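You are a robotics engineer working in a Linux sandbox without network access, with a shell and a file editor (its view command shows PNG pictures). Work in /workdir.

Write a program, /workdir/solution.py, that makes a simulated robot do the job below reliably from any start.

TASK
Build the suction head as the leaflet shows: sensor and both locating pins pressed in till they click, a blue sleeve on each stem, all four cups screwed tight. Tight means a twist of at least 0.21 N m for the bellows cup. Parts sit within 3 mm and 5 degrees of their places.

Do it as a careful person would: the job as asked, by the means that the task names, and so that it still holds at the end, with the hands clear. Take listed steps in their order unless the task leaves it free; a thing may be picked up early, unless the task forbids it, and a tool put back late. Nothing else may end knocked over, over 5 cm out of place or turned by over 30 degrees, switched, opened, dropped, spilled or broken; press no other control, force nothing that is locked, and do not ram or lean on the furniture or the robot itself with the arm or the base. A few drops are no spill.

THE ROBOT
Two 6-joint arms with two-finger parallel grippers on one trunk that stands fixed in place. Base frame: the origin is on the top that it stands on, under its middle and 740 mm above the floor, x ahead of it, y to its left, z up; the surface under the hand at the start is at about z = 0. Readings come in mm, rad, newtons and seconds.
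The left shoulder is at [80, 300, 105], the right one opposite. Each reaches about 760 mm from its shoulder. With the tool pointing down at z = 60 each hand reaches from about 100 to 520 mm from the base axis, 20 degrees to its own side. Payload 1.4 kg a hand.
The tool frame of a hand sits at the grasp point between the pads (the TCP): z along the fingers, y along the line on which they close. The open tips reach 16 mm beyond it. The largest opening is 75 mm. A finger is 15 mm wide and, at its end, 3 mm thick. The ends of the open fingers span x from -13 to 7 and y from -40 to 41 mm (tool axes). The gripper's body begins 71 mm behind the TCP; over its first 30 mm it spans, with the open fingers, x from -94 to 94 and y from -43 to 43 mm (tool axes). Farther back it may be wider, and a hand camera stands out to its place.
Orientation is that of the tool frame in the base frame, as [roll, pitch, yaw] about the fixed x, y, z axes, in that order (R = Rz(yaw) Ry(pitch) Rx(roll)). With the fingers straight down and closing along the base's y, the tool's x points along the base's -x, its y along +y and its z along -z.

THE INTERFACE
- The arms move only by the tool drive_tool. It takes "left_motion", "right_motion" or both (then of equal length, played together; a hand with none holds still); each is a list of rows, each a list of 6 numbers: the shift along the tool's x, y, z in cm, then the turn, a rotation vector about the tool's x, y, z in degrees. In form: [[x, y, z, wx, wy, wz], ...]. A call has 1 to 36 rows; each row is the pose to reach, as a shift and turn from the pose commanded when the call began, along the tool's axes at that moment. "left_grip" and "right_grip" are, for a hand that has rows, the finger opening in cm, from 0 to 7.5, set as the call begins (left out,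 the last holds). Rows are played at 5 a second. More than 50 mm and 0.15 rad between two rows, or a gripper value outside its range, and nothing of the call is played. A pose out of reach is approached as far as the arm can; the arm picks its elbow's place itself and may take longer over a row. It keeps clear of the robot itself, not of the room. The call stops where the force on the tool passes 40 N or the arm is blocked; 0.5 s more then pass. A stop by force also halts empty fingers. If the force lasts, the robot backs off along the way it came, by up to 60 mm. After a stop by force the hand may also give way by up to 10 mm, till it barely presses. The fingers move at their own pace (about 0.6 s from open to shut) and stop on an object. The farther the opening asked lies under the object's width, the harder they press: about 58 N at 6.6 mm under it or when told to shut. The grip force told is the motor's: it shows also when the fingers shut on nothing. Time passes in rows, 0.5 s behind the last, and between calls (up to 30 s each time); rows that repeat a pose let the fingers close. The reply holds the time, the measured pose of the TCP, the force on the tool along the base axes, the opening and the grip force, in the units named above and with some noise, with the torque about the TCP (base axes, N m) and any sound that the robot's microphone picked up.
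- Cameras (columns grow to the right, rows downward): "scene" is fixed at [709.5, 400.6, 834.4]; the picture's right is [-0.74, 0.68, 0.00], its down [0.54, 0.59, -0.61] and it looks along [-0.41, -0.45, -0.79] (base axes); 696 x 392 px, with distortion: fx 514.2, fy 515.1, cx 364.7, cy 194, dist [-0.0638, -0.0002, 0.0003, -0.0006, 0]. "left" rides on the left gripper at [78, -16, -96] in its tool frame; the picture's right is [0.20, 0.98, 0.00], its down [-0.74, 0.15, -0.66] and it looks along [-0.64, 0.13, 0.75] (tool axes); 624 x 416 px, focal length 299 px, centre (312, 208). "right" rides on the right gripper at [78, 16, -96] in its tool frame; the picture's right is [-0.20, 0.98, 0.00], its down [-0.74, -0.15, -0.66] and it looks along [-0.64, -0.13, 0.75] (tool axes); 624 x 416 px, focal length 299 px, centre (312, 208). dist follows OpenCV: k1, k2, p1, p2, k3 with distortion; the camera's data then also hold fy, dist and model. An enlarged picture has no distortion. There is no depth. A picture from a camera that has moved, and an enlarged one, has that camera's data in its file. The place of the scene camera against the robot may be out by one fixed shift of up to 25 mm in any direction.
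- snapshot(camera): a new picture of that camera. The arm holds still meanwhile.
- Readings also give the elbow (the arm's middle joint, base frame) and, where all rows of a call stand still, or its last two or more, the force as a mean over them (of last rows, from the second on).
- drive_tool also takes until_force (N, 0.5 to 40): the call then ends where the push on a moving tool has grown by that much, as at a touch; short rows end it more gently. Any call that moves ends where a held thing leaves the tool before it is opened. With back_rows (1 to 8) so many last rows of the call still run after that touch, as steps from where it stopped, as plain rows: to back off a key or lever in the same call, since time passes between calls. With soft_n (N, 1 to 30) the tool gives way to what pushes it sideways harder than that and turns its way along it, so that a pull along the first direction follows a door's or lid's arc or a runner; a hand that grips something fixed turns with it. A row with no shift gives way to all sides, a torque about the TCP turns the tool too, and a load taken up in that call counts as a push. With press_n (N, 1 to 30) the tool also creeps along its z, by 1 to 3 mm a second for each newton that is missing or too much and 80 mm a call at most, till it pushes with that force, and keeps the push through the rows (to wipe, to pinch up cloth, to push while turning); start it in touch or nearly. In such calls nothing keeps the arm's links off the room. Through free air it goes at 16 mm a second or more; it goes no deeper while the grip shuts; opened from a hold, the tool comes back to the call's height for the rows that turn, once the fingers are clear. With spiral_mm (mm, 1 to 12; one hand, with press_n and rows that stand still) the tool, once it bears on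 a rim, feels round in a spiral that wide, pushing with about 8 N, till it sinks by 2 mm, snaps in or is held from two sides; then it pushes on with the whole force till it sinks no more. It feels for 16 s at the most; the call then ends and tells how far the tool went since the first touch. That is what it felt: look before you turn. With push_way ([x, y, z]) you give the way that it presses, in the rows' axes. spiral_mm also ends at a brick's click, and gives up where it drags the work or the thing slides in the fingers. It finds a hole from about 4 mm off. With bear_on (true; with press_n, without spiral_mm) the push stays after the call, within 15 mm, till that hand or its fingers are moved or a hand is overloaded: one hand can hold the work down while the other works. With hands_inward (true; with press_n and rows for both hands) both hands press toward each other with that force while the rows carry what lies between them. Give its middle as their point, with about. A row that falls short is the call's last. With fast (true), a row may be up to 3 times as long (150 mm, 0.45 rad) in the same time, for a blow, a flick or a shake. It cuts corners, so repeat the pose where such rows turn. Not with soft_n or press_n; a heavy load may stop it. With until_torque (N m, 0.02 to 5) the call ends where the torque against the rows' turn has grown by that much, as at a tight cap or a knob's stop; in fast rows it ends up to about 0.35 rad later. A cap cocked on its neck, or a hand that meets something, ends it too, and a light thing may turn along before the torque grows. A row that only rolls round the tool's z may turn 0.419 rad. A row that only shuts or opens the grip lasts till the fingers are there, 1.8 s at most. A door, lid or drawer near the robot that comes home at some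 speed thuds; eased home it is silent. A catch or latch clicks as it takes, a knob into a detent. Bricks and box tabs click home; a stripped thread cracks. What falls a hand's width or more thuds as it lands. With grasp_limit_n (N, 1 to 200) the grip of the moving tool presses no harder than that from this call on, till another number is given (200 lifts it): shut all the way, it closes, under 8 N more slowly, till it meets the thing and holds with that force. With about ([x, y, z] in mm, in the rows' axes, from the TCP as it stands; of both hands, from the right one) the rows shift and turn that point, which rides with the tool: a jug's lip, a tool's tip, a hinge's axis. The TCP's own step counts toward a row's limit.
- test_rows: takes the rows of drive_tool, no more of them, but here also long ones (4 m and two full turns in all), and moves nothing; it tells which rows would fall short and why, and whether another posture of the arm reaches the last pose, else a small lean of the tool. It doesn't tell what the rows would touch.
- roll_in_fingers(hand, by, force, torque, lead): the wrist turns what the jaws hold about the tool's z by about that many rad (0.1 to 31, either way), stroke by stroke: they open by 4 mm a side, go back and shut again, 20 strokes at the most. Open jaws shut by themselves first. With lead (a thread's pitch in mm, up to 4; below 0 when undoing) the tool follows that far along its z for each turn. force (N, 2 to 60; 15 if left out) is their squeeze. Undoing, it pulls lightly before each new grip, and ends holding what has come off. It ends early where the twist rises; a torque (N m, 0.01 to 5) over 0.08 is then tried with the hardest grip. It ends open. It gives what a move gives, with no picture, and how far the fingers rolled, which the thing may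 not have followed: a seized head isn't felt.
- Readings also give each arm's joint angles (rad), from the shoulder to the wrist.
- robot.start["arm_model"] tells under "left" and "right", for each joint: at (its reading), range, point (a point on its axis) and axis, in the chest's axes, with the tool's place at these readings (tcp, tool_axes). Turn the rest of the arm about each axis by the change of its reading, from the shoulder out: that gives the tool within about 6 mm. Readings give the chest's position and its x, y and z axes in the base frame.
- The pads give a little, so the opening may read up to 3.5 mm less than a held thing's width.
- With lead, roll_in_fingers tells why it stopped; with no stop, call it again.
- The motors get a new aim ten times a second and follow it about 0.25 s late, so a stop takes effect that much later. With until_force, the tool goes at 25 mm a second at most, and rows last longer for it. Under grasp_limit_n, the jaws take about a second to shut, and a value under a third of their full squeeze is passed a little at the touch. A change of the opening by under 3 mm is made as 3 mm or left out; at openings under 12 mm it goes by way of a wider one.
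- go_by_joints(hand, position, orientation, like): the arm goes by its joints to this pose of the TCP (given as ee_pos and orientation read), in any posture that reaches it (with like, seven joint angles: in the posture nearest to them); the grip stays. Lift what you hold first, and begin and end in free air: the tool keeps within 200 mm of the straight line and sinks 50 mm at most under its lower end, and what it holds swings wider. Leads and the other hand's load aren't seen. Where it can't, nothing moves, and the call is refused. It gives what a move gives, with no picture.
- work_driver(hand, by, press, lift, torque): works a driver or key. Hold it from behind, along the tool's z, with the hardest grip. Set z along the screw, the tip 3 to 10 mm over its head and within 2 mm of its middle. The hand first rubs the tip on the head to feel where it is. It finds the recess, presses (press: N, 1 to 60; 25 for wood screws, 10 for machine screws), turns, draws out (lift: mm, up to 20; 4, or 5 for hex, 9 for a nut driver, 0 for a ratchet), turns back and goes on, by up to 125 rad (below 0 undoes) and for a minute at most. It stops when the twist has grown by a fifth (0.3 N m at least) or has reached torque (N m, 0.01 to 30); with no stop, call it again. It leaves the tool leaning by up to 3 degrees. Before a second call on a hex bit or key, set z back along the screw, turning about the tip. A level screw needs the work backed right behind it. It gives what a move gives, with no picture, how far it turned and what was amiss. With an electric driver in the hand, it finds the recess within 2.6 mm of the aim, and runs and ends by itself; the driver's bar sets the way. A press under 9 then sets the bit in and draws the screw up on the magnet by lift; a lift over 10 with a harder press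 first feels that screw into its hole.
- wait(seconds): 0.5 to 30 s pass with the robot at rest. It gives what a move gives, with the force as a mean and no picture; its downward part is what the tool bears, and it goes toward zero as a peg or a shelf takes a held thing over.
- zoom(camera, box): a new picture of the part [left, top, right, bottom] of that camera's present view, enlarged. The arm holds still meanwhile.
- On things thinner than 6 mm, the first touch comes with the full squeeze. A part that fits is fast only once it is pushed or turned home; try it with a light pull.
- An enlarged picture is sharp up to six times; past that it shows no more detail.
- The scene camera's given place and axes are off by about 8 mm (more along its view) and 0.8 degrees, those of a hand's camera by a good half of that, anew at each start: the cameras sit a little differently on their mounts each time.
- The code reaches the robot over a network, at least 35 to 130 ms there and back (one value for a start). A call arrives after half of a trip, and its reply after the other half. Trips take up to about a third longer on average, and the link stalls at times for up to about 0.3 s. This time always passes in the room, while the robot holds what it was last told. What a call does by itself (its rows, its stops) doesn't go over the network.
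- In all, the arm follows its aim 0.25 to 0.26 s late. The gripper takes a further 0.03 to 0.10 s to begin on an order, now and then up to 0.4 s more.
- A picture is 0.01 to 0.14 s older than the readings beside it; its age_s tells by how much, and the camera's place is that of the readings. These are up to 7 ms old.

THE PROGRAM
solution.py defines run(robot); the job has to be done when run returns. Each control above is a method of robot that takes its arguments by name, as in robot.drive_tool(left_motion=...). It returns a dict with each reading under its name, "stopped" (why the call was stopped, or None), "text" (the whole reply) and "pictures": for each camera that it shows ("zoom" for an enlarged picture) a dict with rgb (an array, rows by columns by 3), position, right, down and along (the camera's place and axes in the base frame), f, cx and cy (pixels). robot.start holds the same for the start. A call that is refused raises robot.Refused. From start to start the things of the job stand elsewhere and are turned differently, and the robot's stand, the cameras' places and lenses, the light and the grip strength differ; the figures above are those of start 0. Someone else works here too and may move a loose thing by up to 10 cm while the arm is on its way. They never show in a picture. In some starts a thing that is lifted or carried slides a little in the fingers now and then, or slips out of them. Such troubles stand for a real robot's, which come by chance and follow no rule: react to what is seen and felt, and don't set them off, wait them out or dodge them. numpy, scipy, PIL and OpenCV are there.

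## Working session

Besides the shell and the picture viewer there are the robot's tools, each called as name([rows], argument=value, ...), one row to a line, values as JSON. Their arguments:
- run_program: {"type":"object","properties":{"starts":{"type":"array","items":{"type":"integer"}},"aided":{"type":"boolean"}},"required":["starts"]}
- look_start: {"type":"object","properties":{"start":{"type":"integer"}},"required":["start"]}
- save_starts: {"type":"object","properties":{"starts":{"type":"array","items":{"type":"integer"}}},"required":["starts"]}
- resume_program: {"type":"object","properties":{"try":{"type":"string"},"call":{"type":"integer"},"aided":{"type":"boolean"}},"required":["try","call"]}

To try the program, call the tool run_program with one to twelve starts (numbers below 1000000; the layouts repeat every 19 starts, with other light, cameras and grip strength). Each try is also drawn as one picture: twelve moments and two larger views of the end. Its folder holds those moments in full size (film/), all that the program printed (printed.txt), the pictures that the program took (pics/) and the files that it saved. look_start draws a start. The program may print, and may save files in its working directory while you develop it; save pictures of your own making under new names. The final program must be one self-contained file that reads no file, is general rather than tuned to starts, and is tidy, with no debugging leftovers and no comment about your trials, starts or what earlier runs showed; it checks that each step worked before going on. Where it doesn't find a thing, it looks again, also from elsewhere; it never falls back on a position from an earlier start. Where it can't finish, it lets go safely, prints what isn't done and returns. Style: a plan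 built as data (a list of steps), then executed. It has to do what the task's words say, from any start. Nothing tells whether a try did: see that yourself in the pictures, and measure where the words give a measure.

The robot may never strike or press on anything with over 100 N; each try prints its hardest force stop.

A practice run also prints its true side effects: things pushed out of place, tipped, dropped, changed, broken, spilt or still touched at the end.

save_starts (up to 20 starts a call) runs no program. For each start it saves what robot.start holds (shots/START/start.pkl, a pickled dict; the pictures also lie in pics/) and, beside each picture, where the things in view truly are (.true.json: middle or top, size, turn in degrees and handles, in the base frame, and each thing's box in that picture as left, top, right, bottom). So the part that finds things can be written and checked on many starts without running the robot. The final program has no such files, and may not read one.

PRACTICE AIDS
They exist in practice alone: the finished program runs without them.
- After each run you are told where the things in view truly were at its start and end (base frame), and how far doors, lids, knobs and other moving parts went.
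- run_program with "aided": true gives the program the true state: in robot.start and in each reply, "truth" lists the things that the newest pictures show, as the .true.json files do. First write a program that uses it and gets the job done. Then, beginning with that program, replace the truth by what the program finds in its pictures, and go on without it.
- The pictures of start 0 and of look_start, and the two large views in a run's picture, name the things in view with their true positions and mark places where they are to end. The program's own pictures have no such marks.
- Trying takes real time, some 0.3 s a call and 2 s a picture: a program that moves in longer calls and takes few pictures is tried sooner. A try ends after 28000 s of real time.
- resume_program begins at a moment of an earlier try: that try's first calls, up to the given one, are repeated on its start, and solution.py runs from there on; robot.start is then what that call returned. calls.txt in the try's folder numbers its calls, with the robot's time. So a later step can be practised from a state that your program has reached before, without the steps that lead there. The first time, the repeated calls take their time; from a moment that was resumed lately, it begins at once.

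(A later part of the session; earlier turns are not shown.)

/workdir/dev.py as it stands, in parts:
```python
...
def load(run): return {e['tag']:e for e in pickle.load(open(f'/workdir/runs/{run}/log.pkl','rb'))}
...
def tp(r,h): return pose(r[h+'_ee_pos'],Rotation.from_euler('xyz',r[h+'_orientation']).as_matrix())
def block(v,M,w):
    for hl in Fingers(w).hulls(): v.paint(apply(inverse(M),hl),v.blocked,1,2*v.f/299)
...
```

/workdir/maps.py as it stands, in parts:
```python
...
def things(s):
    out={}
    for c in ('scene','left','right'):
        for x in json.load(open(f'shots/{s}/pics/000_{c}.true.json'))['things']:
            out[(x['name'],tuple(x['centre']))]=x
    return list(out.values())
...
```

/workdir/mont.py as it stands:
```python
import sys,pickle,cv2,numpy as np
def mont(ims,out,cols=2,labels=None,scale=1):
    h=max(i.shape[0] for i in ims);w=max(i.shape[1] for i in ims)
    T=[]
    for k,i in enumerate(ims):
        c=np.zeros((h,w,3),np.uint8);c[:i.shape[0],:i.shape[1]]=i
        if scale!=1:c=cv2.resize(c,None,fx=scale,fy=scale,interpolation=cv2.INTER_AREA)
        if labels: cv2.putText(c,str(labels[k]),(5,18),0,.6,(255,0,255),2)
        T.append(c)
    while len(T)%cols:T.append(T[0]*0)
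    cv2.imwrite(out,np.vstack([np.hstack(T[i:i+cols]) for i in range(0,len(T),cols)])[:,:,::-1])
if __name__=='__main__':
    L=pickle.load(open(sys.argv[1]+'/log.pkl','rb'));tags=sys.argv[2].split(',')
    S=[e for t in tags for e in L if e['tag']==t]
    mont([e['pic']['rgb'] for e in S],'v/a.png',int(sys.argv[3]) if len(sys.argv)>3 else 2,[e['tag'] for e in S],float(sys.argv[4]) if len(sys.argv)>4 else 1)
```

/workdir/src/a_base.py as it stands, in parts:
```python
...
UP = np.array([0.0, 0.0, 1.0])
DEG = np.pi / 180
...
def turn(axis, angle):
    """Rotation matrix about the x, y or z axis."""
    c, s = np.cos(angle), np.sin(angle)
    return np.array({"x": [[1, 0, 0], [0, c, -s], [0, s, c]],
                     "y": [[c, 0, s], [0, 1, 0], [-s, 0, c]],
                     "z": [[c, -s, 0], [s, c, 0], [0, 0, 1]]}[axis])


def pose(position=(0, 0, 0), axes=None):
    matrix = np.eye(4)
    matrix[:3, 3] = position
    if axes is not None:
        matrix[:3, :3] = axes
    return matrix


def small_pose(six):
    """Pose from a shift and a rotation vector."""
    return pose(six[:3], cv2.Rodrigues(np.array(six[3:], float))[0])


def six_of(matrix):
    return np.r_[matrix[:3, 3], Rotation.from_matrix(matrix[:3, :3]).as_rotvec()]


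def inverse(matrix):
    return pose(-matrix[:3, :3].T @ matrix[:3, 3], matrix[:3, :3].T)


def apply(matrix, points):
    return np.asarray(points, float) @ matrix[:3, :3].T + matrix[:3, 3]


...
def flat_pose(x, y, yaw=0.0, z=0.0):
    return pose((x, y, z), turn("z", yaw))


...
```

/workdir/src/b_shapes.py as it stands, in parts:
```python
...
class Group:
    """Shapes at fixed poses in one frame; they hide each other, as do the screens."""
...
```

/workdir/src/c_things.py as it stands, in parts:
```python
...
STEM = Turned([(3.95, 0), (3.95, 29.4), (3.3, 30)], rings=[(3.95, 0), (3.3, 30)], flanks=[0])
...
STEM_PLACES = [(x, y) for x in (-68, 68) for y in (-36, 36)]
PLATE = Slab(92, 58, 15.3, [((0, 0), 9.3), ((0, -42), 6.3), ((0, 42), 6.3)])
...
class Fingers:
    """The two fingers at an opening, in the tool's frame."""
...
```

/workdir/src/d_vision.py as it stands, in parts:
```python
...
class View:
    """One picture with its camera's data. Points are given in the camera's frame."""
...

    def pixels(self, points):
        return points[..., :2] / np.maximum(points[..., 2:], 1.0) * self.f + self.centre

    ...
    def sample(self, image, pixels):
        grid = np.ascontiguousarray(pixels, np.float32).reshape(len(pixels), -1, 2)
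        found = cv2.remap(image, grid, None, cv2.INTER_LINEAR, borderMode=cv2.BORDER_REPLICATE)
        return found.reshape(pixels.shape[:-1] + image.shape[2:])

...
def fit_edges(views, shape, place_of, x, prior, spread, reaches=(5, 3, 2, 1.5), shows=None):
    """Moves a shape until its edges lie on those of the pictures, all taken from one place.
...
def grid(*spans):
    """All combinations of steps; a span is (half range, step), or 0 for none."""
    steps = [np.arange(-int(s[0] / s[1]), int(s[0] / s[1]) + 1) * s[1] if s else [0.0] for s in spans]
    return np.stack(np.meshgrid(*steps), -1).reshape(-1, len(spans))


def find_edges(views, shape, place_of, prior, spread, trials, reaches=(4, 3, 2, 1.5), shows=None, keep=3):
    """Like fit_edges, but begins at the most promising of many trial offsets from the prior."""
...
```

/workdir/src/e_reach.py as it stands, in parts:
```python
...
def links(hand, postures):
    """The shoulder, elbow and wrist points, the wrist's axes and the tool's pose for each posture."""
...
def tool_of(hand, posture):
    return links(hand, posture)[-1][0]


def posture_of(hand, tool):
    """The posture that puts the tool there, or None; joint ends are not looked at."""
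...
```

run_program(starts=[1,4,7,17])

```text
start 1: the program ran to its end; ended at 62 s after 52 calls; force stops 0; side effects: none; picture: runs/007_start1/film.png
truly, at the start (base frame, mm): spacer sleeve middle [245.0, -185.0, 11.0], turned -81.0 degrees; spacer sleeve middle [172.0, -136.0, 11.0], turned -111.0 degrees; spacer sleeve middle [320.0, -530.0, 11.0], turned -102.0 degrees; spacer sleeve middle [255.0, -426.0, 11.0], turned -53.0 degrees; bellows cup middle [366.0, -139.0, 19.0], turned 153.0 degrees; bellows cup middle [379.0, 14.0, 19.0], turned 179.0 degrees; bellows cup middle [177.0, -436.0, 19.0], turned -159.0 degrees; bellows cup middle [211.0, -547.0, 19.0], turned 164.0 degrees; locating pin middle [418.0, -363.0, 37.0], turned 162.0 degrees; locating pin middle [384.0, -468.0, 37.0], turned 162.0 degrees; part sensor middle [401.0, -416.0, 36.0], turned 162.0 degrees; pin holder middle [401.0, -416.0, 10.0], turned -108.0 degrees
truly, at the end (base frame, mm): spacer sleeve middle [245.0, -185.0, 11.0], turned -81.0 degrees; spacer sleeve middle [172.0, -136.0, 11.0], turned -111.0 degrees; spacer sleeve middle [320.0, -530.0, 11.0], turned -102.0 degrees; spacer sleeve middle [255.0, -426.0, 11.0], turned -53.0 degrees; bellows cup middle [366.0, -139.0, 19.0], turned 153.0 degrees; bellows cup middle [379.0, 14.0, 19.0], turned 179.0 degrees; bellows cup middle [177.0, -436.0, 19.0], turned -159.0 degrees; bellows cup middle [211.0, -547.0, 19.0], turned 164.0 degrees; locating pin middle [384.0, -468.0, 37.0], turned 162.0 degrees; pin holder middle [401.0, -416.0, 10.0], turned -108.0 degrees; leaflet middle [582.0, -183.0, 133.0], turned -94.0 degrees

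start 4: the program ran to its end; ended at 65 s after 52 calls; force stops 0; side effects: none; picture: runs/007_start4/film.png
truly, at the start (base frame, mm): spacer sleeve middle [307.0, 236.0, 11.0], turned -95.0 degrees; spacer sleeve middle [338.0, 291.0, 11.0], turned -123.0 degrees; spacer sleeve middle [105.0, -21.0, 11.0], turned -86.0 degrees; spacer sleeve middle [235.0, 20.0, 11.0], turned -50.0 degrees; bellows cup middle [251.0, 243.0, 19.0], turned 142.0 degrees; bellows cup middle [426.0, 267.0, 19.0], turned -165.0 degrees; bellows cup middle [294.0, -210.0, 19.0], turned -169.0 degrees; bellows cup middle [212.0, -161.0, 19.0], turned -148.0 degrees; locating pin middle [430.0, -124.0, 37.0], turned 150.0 degrees; locating pin middle [374.0, -219.0, 37.0], turned 150.0 degrees; part sensor middle [402.0, -171.0, 36.0], turned 150.0 degrees; pin holder middle [402.0, -171.0, 10.0], turned -120.0 degrees; leaflet middle [566.0, 223.0, 133.0], turned -90.0 degrees
truly, at the end (base frame, mm): spacer sleeve middle [307.0, 236.0, 11.0], turned -95.0 degrees; spacer sleeve middle [338.0, 291.0, 11.0], turned -123.0 degrees; spacer sleeve middle [105.0, -21.0, 11.0], turned -86.0 degrees; spacer sleeve middle [235.0, 20.0, 11.0], turned -50.0 degrees; bellows cup middle [251.0, 243.0, 19.0], turned 142.0 degrees; bellows cup middle [426.0, 267.0, 19.0], turned -165.0 degrees; bellows cup middle [294.0, -210.0, 19.0], turned -169.0 degrees; bellows cup middle [212.0, -161.0, 19.0], turned -148.0 degrees; locating pin middle [430.0, -124.0, 37.0], turned 150.0 degrees; locating pin middle [374.0, -219.0, 37.0], turned 150.0 degrees; part sensor middle [402.0, -171.0, 36.0], turned 150.0 degrees; pin holder middle [402.0, -171.0, 10.0], turned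 -120.0 degrees; leaflet middle [566.0, 223.0, 133.0], turned -90.0 degrees

start 7: the program ran to its end; ended at 70 s after 52 calls; force stops 0; side effects: none; picture: runs/007_start7/film.png
truly, at the start (base frame, mm): spacer sleeve middle [201.0, -129.0, 11.0], turned -42.0 degrees; spacer sleeve middle [139.0, -178.0, 11.0], turned -29.0 degrees; spacer sleeve middle [314.0, -334.0, 11.0], turned -45.0 degrees; spacer sleeve middle [456.0, -367.0, 11.0], turned -17.0 degrees; bellows cup middle [211.0, 18.0, 19.0], turned -136.0 degrees; bellows cup middle [91.0, -41.0, 19.0], turned -154.0 degrees; bellows cup middle [367.0, -420.0, 19.0], turned -138.0 degrees; bellows cup middle [517.0, -451.0, 19.0], turned -105.0 degrees; locating pin middle [485.0, -225.0, 37.0], turned -139.0 degrees; locating pin middle [557.0, -308.0, 37.0], turned -139.0 degrees; part sensor middle [521.0, -266.0, 36.0], turned -139.0 degrees; leaflet middle [502.0, 9.0, 133.0], turned -36.0 degrees
truly, at the end (base frame, mm): spacer sleeve middle [201.0, -129.0, 11.0], turned -42.0 degrees; spacer sleeve middle [139.0, -178.0, 11.0], turned -29.0 degrees; spacer sleeve middle [314.0, -334.0, 11.0], turned -45.0 degrees; spacer sleeve middle [456.0, -367.0, 11.0], turned -17.0 degrees; bellows cup middle [211.0, 18.0, 19.0], turned -136.0 degrees; bellows cup middle [91.0, -41.0, 19.0], turned -154.0 degrees; bellows cup middle [367.0, -420.0, 19.0], turned -138.0 degrees; bellows cup middle [517.0, -451.0, 19.0], turned -105.0 degrees; locating pin middle [485.0, -225.0, 37.0], turned -139.0 degrees; locating pin middle [557.0, -308.0, 37.0], turned -139.0 degrees; part sensor middle [521.0, -266.0, 36.0], turned -139.0 degrees; pin holder middle [521.0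, -266.0, 10.0], turned -49.0 degrees; leaflet middle [502.0, 9.0, 133.0], turned -36.0 degrees

start 17: the program ran to its end; ended at 66 s after 52 calls; force stops 0; side effects: none; picture: runs/007_start17/film.png
truly, at the start (base frame, mm): spacer sleeve middle [404.0, 0.0, 11.0], turned -57.0 degrees; spacer sleeve middle [277.0, -118.0, 11.0], turned -121.0 degrees; spacer sleeve middle [229.0, -436.0, 11.0], turned -127.0 degrees; spacer sleeve middle [295.0, -363.0, 11.0], turned -62.0 degrees; bellows cup middle [166.0, -113.0, 19.0], turned -141.0 degrees; bellows cup middle [339.0, 28.0, 19.0], turned -163.0 degrees; bellows cup middle [293.0, -493.0, 19.0], turned 166.0 degrees; bellows cup middle [421.0, -391.0, 19.0], turned 173.0 degrees; locating pin middle [502.0, -442.0, 37.0], turned 173.0 degrees; locating pin middle [489.0, -551.0, 37.0], turned 173.0 degrees; part sensor middle [495.0, -496.0, 36.0], turned 173.0 degrees; pin holder middle [495.0, -496.0, 10.0], turned -97.0 degrees; leaflet middle [582.0, -66.0, 133.0], turned -92.0 degrees
truly, at the end (base frame, mm): spacer sleeve middle [404.0, 0.0, 11.0], turned -57.0 degrees; spacer sleeve middle [277.0, -118.0, 11.0], turned -121.0 degrees; spacer sleeve middle [229.0, -436.0, 11.0], turned -127.0 degrees; spacer sleeve middle [295.0, -363.0, 11.0], turned -62.0 degrees; bellows cup middle [166.0, -113.0, 19.0], turned -141.0 degrees; bellows cup middle [339.0, 28.0, 19.0], turned -163.0 degrees; bellows cup middle [293.0, -493.0, 19.0], turned 166.0 degrees; bellows cup middle [421.0, -391.0, 19.0], turned 173.0 degrees; leaflet middle [582.0, -66.0, 133.0], turned -92.0 degrees; pin holder middle [495.0, -496.0, 10.0], turned -97.0 degrees
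```

```bash
cd /workdir; python3 - <<'E'
s=open('src/d_vision.py').read()
s=s.replace('''    def pixels(self, points):''','''    def ratio(self, upper, lower):
        """The logarithm of one colour channel over another."""
        return np.log((self.smooth[..., upper] + 8) / (self.smooth[..., lower] + 8))

    def orange(self):
        return np.clip((self.ratio(0, 2) - 0.35) / 0.5, 0, 1)

    def coarse(self, feature, shrink):
        """A smaller view that shows a feature, 0 to 1, in place of the colours."""
        size = tuple(int(v) for v in self.size // shrink)
        crop = (slice(size[1] * shrink), slice(size[0] * shrink))
        grey = cv2.resize(np.float32(feature[crop]) * 40, size, interpolation=cv2.INTER_AREA)
        cx, cy = (self.centre + 0.5) / shrink
        right, down, along, position = self.told[:3].T
        view = View(dict(rgb=np.dstack([grey] * 3), f=self.f / shrink, cx=cx, cy=cy,
                         right=right, down=down, along=along, position=position))
        view.blocked = cv2.dilate(cv2.resize(self.blocked[crop], size), np.ones((3, 3), np.uint8))
        return view

    def pixels(self, points):''',1)
open('src/d_vision.py','w').write(s)
E
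cat > f6.py <<'E'
from dev import *
G=Group([(PLATE,np.eye(4))]+[(STEM,pose((*p,0))) for p in STEM_PLACES]);out={}
for run in('007_start1','007_start4','007_start7','007_start17'):
    L=list(load(run).values());h=L[0]['cam'];Ms=[]
    for e in L[:8]:
        v=View(e['pic']);M0=inverse(tp(e['read'],h))@v.told
        f=find_edges([v],Fingers(75),lambda x:inverse(M0@small_pose(x)),np.zeros(6),np.array([3,3,5,.006,.006,.006]),grid((9,1),(9,1),(12,4),0,0,0));Ms.append(np.r_[six_of(inverse(f.place)),f.share])
    Ms=np.array(Ms);M=small_pose(np.median(Ms,0)[:6]);print(run,'mount',np.median(Ms,0)[:3],'sd',Ms.std(0)[:3],Ms.std(0)[3:6]/DEG,Ms[:,6].min())
    pl=L[0]['plate'];Pl=flat_pose(pl[0],pl[1],pl[2]*DEG,58);R=[]
    for e in L:
        v=View(e['pic']);block(v,M,75);C=tp(e['read'],h)@M
        po=lambda x:inverse(C)@Pl@small_pose(x);sp=np.array([20,20,12,.05,.05,.06])
        f=find_edges([v.coarse(v.orange(),3)],PLATE,po,np.zeros(6),sp,grid((40,3),(40,3),(14,7),0,0,(.12,.04)),(5,4,3,2))
        f=fit_edges([v],G,po,f.x,np.zeros(6),sp,(6,4,3,2,1.5));R.append((posture_of(h,tp(e['read'],h)),f))
    print(np.round([f.share for q,f in R],2));out[run]=(h,M,Pl,R)
pickle.dump({k:(h,M,Pl,[(q,f.place,f.share,f.information,f.x) for q,f in R]) for k,(h,M,Pl,R) in out.items()},open('v/cal.pkl','wb'))
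E
time python3 f6.py
cat > f7.py <<'E'
from dev import *
from scipy.optimize import least_squares
D=pickle.load(open('v/cal.pkl','rb'))
def grav(h,q):
    sh,el,kn,wr,wa,T=[a[0] for a in links(h,q)];com=apply(T,[-44,0,-100]);out=turn('z',q[0])[:,0]
    m=[(1.0,(sh+el)/2),(1.0,(el+kn)/2),(.7,wr),(.7,com)];ax=np.cross(UP,out)
    tq=lambda p,a,k:sum(np.cross(c-p,-UP*9.8*w)@a for w,c in m[k:])/1000
    return np.array([0,tq(sh,ax,0),tq(el,ax,1),tq(kn,ax,2),tq(wr,wa[:,0],3),tq(wr,-T[:3,2],3)])
for run,(h,M,Pl,R) in D.items():
    R=[r for r in R if r[2]>.75];Gv=np.array([grav(h,r[0]) for r in R]);Q=np.array([r[0] for r in R]);print(run,len(R))
    for name,free in(('offsets',range(9)),('+mount',range(15)),('+grav',range(20)),('+base',[*range(15),*range(26,29)]),('+gain',[*range(15),*range(20,26)]),('all',range(29))):
        free=list(free)
        def res(z,raw=False):
            p=np.zeros(29);p[free]=z;P=Pl@flat_pose(*p[6:8],p[8]/1000);o=[]
            for (q,place,_,_,_),g in zip(R,Gv):
                T=small_pose(np.r_[0,0,p[26],p[27:29]/1000,0])@tool_of(h,q+(p[:6]+np.r_[0,p[15:20]]*g+p[20:26]*(q-Q.mean(0)))/1000)@small_pose(np.r_[p[9:12],p[12:15]/1000]);o.append(six_of(inverse(T)@P@inverse(place)@inverse(M)))
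            o=np.array(o)*[1,1,1,1/DEG,1/DEG,1/DEG]
            return o if raw else np.r_[(o/[.5,.5,.5,.15,.15,.15]).ravel(),z/40]
        s=least_squares(res,np.zeros(len(free)),loss='soft_l1');print(f'  {name:8}',res(s.x,1).std(0),np.round(s.x).astype(int))
E
python3 f7.py
```

```text
007_start1 mount [ 77.99  14.44 -99.22] sd [0.04 0.06 0.07] [0.04 0.03 0.02] 0.8505747126436781
[0.91 0.93 0.91 0.93 0.93 0.92 0.9  0.86 0.91 0.94 0.91 0.57 0.91 0.93 0.96 0.46 0.88 0.93 0.93 0.93 0.95 0.91 0.9  0.94 0.92 0.94]
007_start4 mount [ 72.85 -16.25 -89.75] sd [0.12 0.17 0.11] [0.05 0.08 0.05] 0.8275862068965517
[0.9  0.5  0.9  0.94 0.93 0.93 0.93 0.93 0.91 0.95 0.95 0.93 0.44 0.82 0.91 0.9  0.88 0.91 0.88 0.9  0.91 0.91 0.93 0.87 0.57 0.9 ]
007_start7 mount [ 76.75  12.8  -88.88] sd [0.04 0.09 0.07] [0.02 0.04 0.03] 0.8505747126436781
[0.33 0.84 0.89 0.88 0.83 0.81 0.87 0.86 0.91 0.88 0.87 0.9  0.9  0.95 0.89 0.45 0.88 0.9  0.89 0.88 0.89 0.9  0.84 0.91 0.87 0.86]
007_start17 mount [  79.9    14.34 -103.44] sd [0.08 0.11 0.07] [0.05 0.05 0.03] 0.8563218390804598
[0.93 0.88 0.46 0.87 0.94 0.94 0.91 0.94 0.92 0.92 0.93 0.54 0.9  0.89 0.92 0.93 0.95 0.91 0.88 0.89 0.91 0.93 0.92 0.89 0.94 0.93]
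007_start1 24
  offsets  [0.52 0.68 0.27 0.18 0.18 0.15] [ -7  -2 -10 -37  29 -13  -2  12   6]
  +mount   [0.44 0.58 0.29 0.16 0.14 0.14] [ -5  -2   0 -44  28  -9  -2  11   4   0   0  -3   2  -5   9]
  +grav    [0.43 0.59 0.26 0.15 0.14 0.14] [ -5  -2  14 -44  28  -9  -2  11   4   0   1  -2   2  -5   9   0  -3   4   1   0]
  +base    [0.41 0.51 0.28 0.14 0.12 0.13] [ -5   5  -1 -42  35  -9  -4  10   4   0   0  -2   2  -5   9  -3  -6  -8]
  +gain    [0.45 0.58 0.29 0.15 0.14 0.13] [ -5  -1  -1 -44  28  -9  -2  11   4   0   1  -3   2  -5   9  -1  -1   0  -2   0  -1]
  all      [0.41 0.5  0.21 0.13 0.1  0.12] [ -5  -7  32 -49  34  -9  -4   9   4   0   0  -1   2  -7   9   4  -5  10  10   0  -3 -26   2   1  -8  -1   0  -6 -15]
007_start4 23
  offsets  [0.84 0.59 0.44 0.16 0.21 0.16] [ -1  -6  10  55  21 -27   6   4   2]
  +mount   [0.78 0.53 0.46 0.14 0.19 0.16] [ -3  -6  18  50  19 -12   6   3   4   0   0  -2  -4  -5  12]
  +grav    [0.64 0.4  0.4  0.11 0.1  0.16] [ -3 -15  45  54  20 -12   5   2   4   0   0   0  -3  -8  12   1  -6  18  30   0]
  +base    [0.65 0.39 0.41 0.14 0.16 0.15] [ -3 -15  -3  70  23 -12   6   4   4   0   0  -3  -4  -6  12  -6   3  10]
  +gain    [0.74 0.52 0.42 0.14 0.12 0.15] [ -3  -2   8  56  20 -12   7   4   4   0   1   0  -4  -8  12  -9  -2   0  -9 -12  -1]
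  all      [0.6  0.39 0.36 0.12 0.1  0.14] [ -3 -15  38  48  23 -12   5   2   4   0   0  -1  -3  -8  12   1  -4  21   0   0  -6  -8  -3  10 -14  -1   2  -4   0]
007_start7 24
  offsets  [0.7  0.94 0.43 0.29 0.18 0.16] [ -1  -9  17  50   0 -37 -22  17  -6]
  +mount   [0.58 0.76 0.42 0.24 0.14 0.16] [  0  -9  30  43  -1 -20 -23  16  -8   0   1  -3   0  -8  20]
  +grav    [0.54 0.66 0.37 0.19 0.12 0.16] [ -1 -14  52  40  -1 -19 -23  15  -7   0   1  -3  -1  -9  19   0  -4  13   5   0]
  +base    [0.45 0.62 0.31 0.21 0.14 0.16] [ -1  -4   9  62   4 -19 -25  16  -7   0   1  -4  -1  -8  19  -7  -4  -6]
  +gain    [0.57 0.74 0.38 0.21 0.11 0.16] [  0 -10  35  38  -1 -20 -23  16  -7   0   1  -4   0  -8  20  -4  -3 -10 -12   1  -1]
  all      [0.46 0.55 0.26 0.16 0.11 0.16] [ -1  -7  31  44   6 -19 -26  15  -7   0   1  -3  -1  -9  19   1  -1  12  16   0  -7  -7  -7   0  -2  -1  -3  -4 -12]
007_start17 24
  offsets  [0.71 0.69 0.29 0.16 0.21 0.15] [ -1  -2  -7 -34 -13 -25  -8  30   0]
  +mount   [0.53 0.51 0.3  0.13 0.18 0.15] [  2  -3   6 -43 -11 -15  -9  29  -3   0   1  -3   4  -6  15]
  +grav    [0.6  0.46 0.24 0.12 0.15 0.15] [  1 -12  35 -46 -11 -15  -8  28  -2   0   1  -4   4  -6  15   1  -5   6   0   0]
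  +base    [0.47 0.48 0.3  0.12 0.16 0.12] [  1   4  -2 -36  -6 -16 -10  28  -3   0   1  -3   4  -5  16  -3  -4  -8]
  +gain    [0.58 0.47 0.27 0.14 0.16 0.14] [  1  -7  13 -45 -11 -15  -9  28  -3   0   1  -4   5  -5  15   1   7   1   1   2  -1]
  all      [0.5  0.41 0.29 0.09 0.07 0.13] [  1  -9  37 -56  -6 -16 -10  25  -3   0   1  -1   4  -7  16   3  -2  16  10   0  -1  -5   2  10 -11   0   3  -2 -19]
real	0m45.229s
user	0m33.907s
sys	0m8.425s
```

```bash
cd /workdir
cat > l1.py <<'E'
from dev import *
from maps import things
ims=[]
for s in(7,8,15,17):
    d=pickle.load(open(f'shots/{s}/start.pkl','rb'));v=View(d['pictures']['scene']);t=[x for x in things(s) if x['name']=='leaflet'][0]
    P=flat_pose(*t['centre'][:2],t['yaw']*DEG)@pose((0,-96.5,0),turn('x',np.arctan2(265,134.5)))
    u,w=np.meshgrid(np.arange(-250,250.),np.arange(330,-40,-1.));px=v.pixels(apply(inverse(v.told)@P,np.dstack([u,w,0*u])))
    ims.append(v.sample(v.rgb,px))
mont(ims,'v/a.png',2)
E
python3 l1.py
```

```text
(no output)
```

View /workdir/v/a.png

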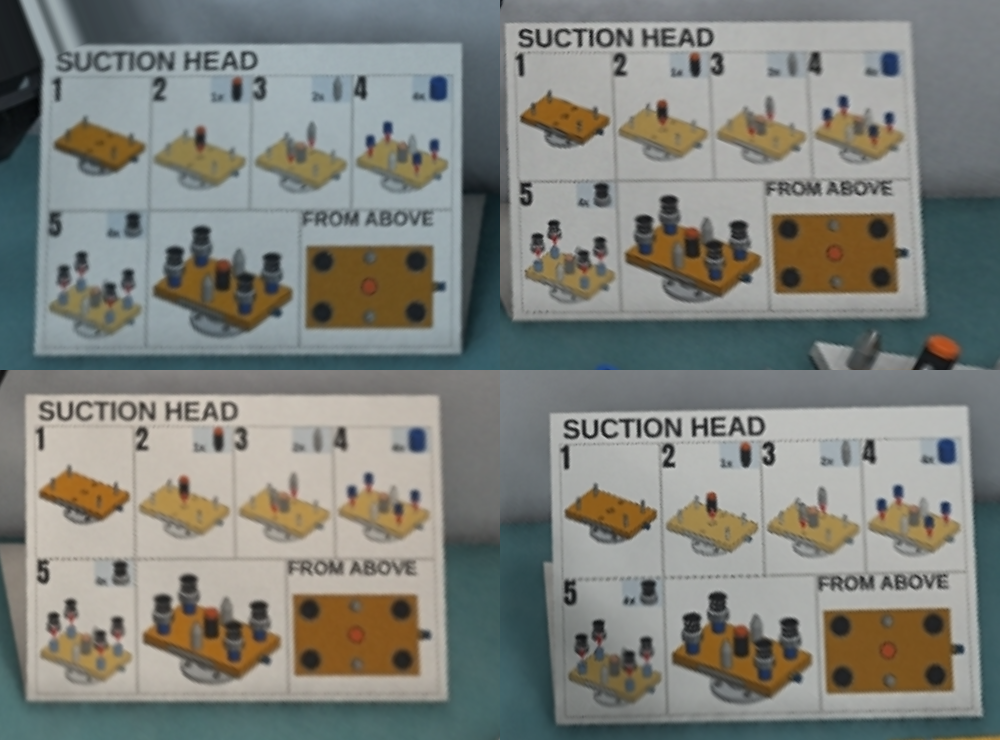

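save_starts(starts=[19,20,21,22,23,24,25,26,27,28,29,30,31,32,33,34,35,36,37])

```text
shots/19: start.pkl, pics/000_scene.true.json, pics/000_right.true.json, pics/000_left.true.json
shots/20: start.pkl, pics/000_scene.true.json, pics/000_right.true.json, pics/000_left.true.json
shots/21: start.pkl, pics/000_scene.true.json, pics/000_right.true.json, pics/000_left.true.json
shots/22: start.pkl, pics/000_scene.true.json, pics/000_right.true.json, pics/000_left.true.json
shots/23: start.pkl, pics/000_scene.true.json, pics/000_right.true.json, pics/000_left.true.json
shots/24: start.pkl, pics/000_scene.true.json, pics/000_right.true.json, pics/000_left.true.json
shots/25: start.pkl, pics/000_scene.true.json, pics/000_right.true.json, pics/000_left.true.json
shots/26: start.pkl, pics/000_scene.true.json, pics/000_right.true.json, pics/000_left.true.json
shots/27: start.pkl, pics/000_scene.true.json, pics/000_right.true.json, pics/000_left.true.json
shots/28: start.pkl, pics/000_scene.true.json, pics/000_right.true.json, pics/000_left.true.json
shots/29: start.pkl, pics/000_scene.true.json, pics/000_right.true.json, pics/000_left.true.json
shots/30: start.pkl, pics/000_scene.true.json, pics/000_right.true.json, pics/000_left.true.json
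shots/31: start.pkl, pics/000_scene.true.json, pics/000_right.true.json, pics/000_left.true.json
shots/32: start.pkl, pics/000_scene.true.json, pics/000_right.true.json, pics/000_left.true.json
shots/33: start.pkl, pics/000_scene.true.json, pics/000_right.true.json, pics/000_left.true.json
shots/34: start.pkl, pics/000_scene.true.json, pics/000_right.true.json, pics/000_left.true.json
shots/35: start.pkl, pics/000_scene.true.json, pics/000_right.true.json, pics/000_left.true.json
shots/36: start.pkl, pics/000_scene.true.json, pics/000_right.true.json, pics/000_left.true.json
shots/37: start.pkl, pics/000_scene.true.json, pics/000_right.true.json, pics/000_left.true.json
```

```bash
cd /workdir && ls && wc -l src/*.py && cat src/a_base.py src/b_shapes.py src/c_things.py
```

```text
dev.py
e1.py
e2.py
e3.py
e4.py
f1.py
f2.py
f3.py
f4.py
f5.py
f6.py
f7.py
g1.py
k1.py
kin0.py
l1.py
maps.py
mont.py
p1.py
p2.py
pics
runs
shots
solution.py
src
start0
v
vis0.py
xlib.py
   84 src/a_base.py
  113 src/b_shapes.py
   44 src/c_things.py
  171 src/d_vision.py
  180 src/e_reach.py
  592 total
"""Builds the suction head: sensor, two locating pins, four sleeves, four cups.

Lengths are in mm and angles in rad. A pose is a 4 x 4 matrix. Every part is found with the
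scene camera, measured with the hand camera before the grip and again in the fingers, and
lined up with the plate as the same camera sees it.
"""
import itertools
from dataclasses import dataclass, field

import cv2
import numpy as np
from scipy.sparse.csgraph import dijkstra
from scipy.spatial.transform import Rotation

UP = np.array([0.0, 0.0, 1.0])
DEG = np.pi / 180


class Setback(Exception):
    """An attempt that did not work; it may be made again."""


# ---------------------------------------------------------------- poses

def turn(axis, angle):
    """Rotation matrix about the x, y or z axis."""
    c, s = np.cos(angle), np.sin(angle)
    return np.array({"x": [[1, 0, 0], [0, c, -s], [0, s, c]],
                     "y": [[c, 0, s], [0, 1, 0], [-s, 0, c]],
                     "z": [[c, -s, 0], [s, c, 0], [0, 0, 1]]}[axis])


def pose(position=(0, 0, 0), axes=None):
    matrix = np.eye(4)
    matrix[:3, 3] = position
    if axes is not None:
        matrix[:3, :3] = axes
    return matrix


def small_pose(six):
    """Pose from a shift and a rotation vector."""
    return pose(six[:3], cv2.Rodrigues(np.array(six[3:], float))[0])


def six_of(matrix):
    return np.r_[matrix[:3, 3], Rotation.from_matrix(matrix[:3, :3]).as_rotvec()]


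def inverse(matrix):
    return pose(-matrix[:3, :3].T @ matrix[:3, 3], matrix[:3, :3].T)


def apply(matrix, points):
    return np.asarray(points, float) @ matrix[:3, :3].T + matrix[:3, 3]


def shifted(matrix, offset):
    return pose(matrix[:3, 3] + offset, matrix[:3, :3])


def flat_pose(x, y, yaw=0.0, z=0.0):
    return pose((x, y, z), turn("z", yaw))


def bearing(vector):
    return np.arctan2(vector[1], vector[0])


def norm(vector):
    return np.linalg.norm(vector, axis=-1)


def unit(vector):
    return vector / np.maximum(norm(vector), 1e-9)[..., None]


def wrapped(angle):
    return (angle + np.pi) % (2 * np.pi) - np.pi


def jacobian(function, x, step=1e-4):
    value = function(x)
    return value, np.stack([(function(x + step * e) - value) / step for e in np.eye(len(x))], -1)


# ---------------------------------------------------------------- shapes

def ring(radius, height, spacing, centre=(0, 0)):
    """Points and tangents of a level circle."""
    count = max(12, int(2 * np.pi * radius / spacing))
    angle = np.arange(count) * 2 * np.pi / count
    c, s = np.cos(angle), np.sin(angle)
    return (np.c_[centre[0] + radius * c, centre[1] + radius * s, np.full(count, height)],
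            np.c_[-s, c, np.zeros(count)])


def line(start, end, spacing):
    """Points and tangents of a straight edge."""
    start, end = np.asarray(start, float), np.asarray(end, float)
    count = max(2, int(norm(end - start) / spacing))
    share = (np.arange(count)[:, None] + 0.5) / count
    return start + share * (end - start), np.tile(unit(end - start), (count, 1))


def joined(edges):
    return np.vstack([e[0] for e in edges]), np.vstack([e[1] for e in edges])


class Turned:
    """A turned part: its outline is (radius, height) pairs from the foot upward."""

    def __init__(self, outline, rings, flanks):
        self.outline = np.array(outline, float)
        self.rings, self.flanks = rings, flanks
        self.radius, self.height = self.outline.max(0)

    def edges(self, eye, spacing=1.5):
        """The rims and flanks that show from the eye, in the part's own frame."""
        found = [ring(r, h, spacing) for r, h in self.rings]
        for index in self.flanks:
            (r0, h0), (r1, h1) = self.outline[index:index + 2]
            cosine = (r0 + (r1 - r0) / (h1 - h0) * (eye[2] - h0)) / max(norm(eye[:2]), 1e-6)
            for side in (-1, 1) if abs(cosine) < 1 else ():
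                out = turn("z", bearing(eye) + side * np.arccos(cosine))[:, 0]
                found.append(line(out * r0 + UP * h0, out * r1 + UP * h1, spacing))
        points, tangents = joined(found)
        shown = ~self.hides(points, eye, -0.12)
        return points[shown], tangents[shown]

    def hides(self, points, eye, margin):
        """Which points the part, grown by the margin, covers as seen from the eye."""
        rays = unit(eye - points)
        middle = np.sum((UP * self.height / 2 - points) * rays, 1)
        span = np.hypot(self.radius, self.height / 2) + margin
        hidden = norm(points + middle[:, None] * rays - UP * self.height / 2) < span
        along = np.maximum(middle[hidden, None] + np.linspace(-span, span, 64), 0.6)
        walk = points[hidden, None] + along[..., None] * rays[hidden, None]
        level = walk[..., 2]
        wall = np.interp(level, self.outline[:, 1], self.outline[:, 0]) + margin
        inside = (norm(walk[..., :2]) < wall) & (level > -margin) & (level < self.height + margin)
        hidden[hidden] = inside.any(1)
        return hidden

    def hull(self, low=0.0, high=99.0):
        """Points on the surface between two heights."""
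        return np.vstack([ring(r, h, 3)[0] for r, h in self.outline if low <= h <= high])


class Slab:
    """A flat block with holes; its frame lies in the middle of its top."""

    def __init__(self, half_length, half_width, thickness, holes):
        self.half = np.array([half_length, half_width])
        self.thickness, self.holes = thickness, holes
        self.corners = np.array([(1, 1, 0), (-1, 1, 0), (-1, -1, 0), (1, -1, 0)]) * [*self.half, 0]

    def edges(self, eye, spacing=3.0):
        found = [ring(radius, 0, spacing / 2, centre) for centre, radius in self.holes]
        for start, end in zip(self.corners, np.roll(self.corners, -1, 0)):
            outside = (eye - start) @ unit(np.cross(end - start, UP))
            face = outside * self.thickness / eye[2]
            if face > 0:
                found.append(line(start - UP * self.thickness, end - UP * self.thickness, spacing))
            if face <= 0 or face > 2.5:
                found.append(line(start, end, spacing))
        return joined(found)

    def hides(self, points, eye, margin):
        rays = eye - points
        low, high = np.r_[-self.half, -self.thickness] - margin, np.r_[self.half, 0] + margin
        with np.errstate(divide="ignore", invalid="ignore"):
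            a, b = (low - points) / rays, (high - points) / rays
        return np.maximum(np.minimum(a, b).max(1), 0) < np.maximum(a, b).min(1)

    def hull(self):
        return np.vstack([self.corners, self.corners - UP * self.thickness])


class Group:
    """Shapes at fixed poses in one frame; they hide each other, as do the screens."""

    def __init__(self, members, screens=()):
        self.members, self.screens = list(members), list(screens)

    def edges(self, eye):
        found = []
        for index, (shape, place) in enumerate(self.members):
            points, tangents = shape.edges(apply(inverse(place), eye))
            points, tangents = apply(place, points), tangents @ place[:3, :3].T
            others = [m for k, m in enumerate(self.members) if k != index and isinstance(m[0], Turned)]
            for other, at in others + self.screens:
                back = inverse(at)
                shown = ~other.hides(apply(back, points), apply(back, eye), 0.8)
                points, tangents = points[shown], tangents[shown]
            found.append((points, tangents))
        return joined(found)


# ---------------------------------------------------------------- the things of the job

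SLEEVE = Turned([(10.5, 0), (10.5, 22)], rings=[(10.5, 0), (10.5, 22), (4.6, 22)], flanks=[0])
SENSOR = Turned([(8.5, 0), (8.5, 11.99), (12, 12), (12, 50), (10.8, 50.01), (10.8, 55), (9.5, 56)],
                rings=[(8.5, 0), (12, 12), (10.8, 50.01), (10.8, 55)], flanks=[0, 2])
PIN = Turned([(6.5, 0), (6.5, 11.99), (9, 12), (9, 42), (3, 58)],
             rings=[(6.5, 0), (9, 12), (3, 58)], flanks=[0, 2, 3])
CUP = Turned([(15.2, 0), (15.2, 12), (8, 12.01), (12, 18), (9, 21), (12, 25), (9, 29), (14, 36), (14, 37)],
             rings=[(15.2, 0), (15.2, 12), (12, 18), (14, 36.5)], flanks=[0])
STEM = Turned([(3.95, 0), (3.95, 29.4), (3.3, 30)], rings=[(3.95, 0), (3.3, 30)], flanks=[0])
PLATE_TOP = 58.0
STEM_PLACES = [(x, y) for x in (-68, 68) for y in (-36, 36)]
PLATE = Slab(92, 58, 15.3, [((0, 0), 9.3), ((0, -42), 6.3), ((0, 42), 6.3)])
HOLDER_TOP = 20.0
HOLDER = Slab(80, 28, 20, [((0, 0), 9.3), ((-55, 0), 6.3), ((55, 0), 6.3)])


class Fingers:
    """The two fingers at an opening, in the tool's frame."""

    TIP = 16.0

    def __init__(self, opening):
        self.opening = opening

    def corner(self, side, x, outward, z):
        return np.array([x, side * (self.opening / 2 + outward), z])

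    def edges(self, eye):
        outer = [(7, 2.5, 14), (7, 7.0, -12.1), (7, 18.4, -40)]
        inner = [(7, 2.5, 14), (7, 0, 16), (-4.8, 0, 16), (-16.8, 0, 2.6), (-43.2, 0, -35)]
        return joined([line(self.corner(side, *a), self.corner(side, *b), 1.5)
                       for side in (-1, 1) for path in (outer, inner) for a, b in zip(path, path[1:])])

    def hulls(self):
        """Convex pieces that cover the fingers and the body behind them."""
        tip = [(7, 0, 16), (7, 3, 16), (-5, 0, 16), (-5, 3, 16)]
        waist = [(7, 0, -12), (7, 7, -12), (-28, 0, -12), (-28, 7, -12)]
        root = [(x, outward, z) for x in (8, -60) for outward in (0, 25) for z in (-50, -64)]
        body = [(x, y, z) for x in (10, -94) for y in (-65, 65) for z in (-54, -75)]
        return [np.array([self.corner(side, *p) for p in piece])
                for side in (-1, 1) for piece in (tip + waist, waist + root)] + [np.array(body, float)]
```

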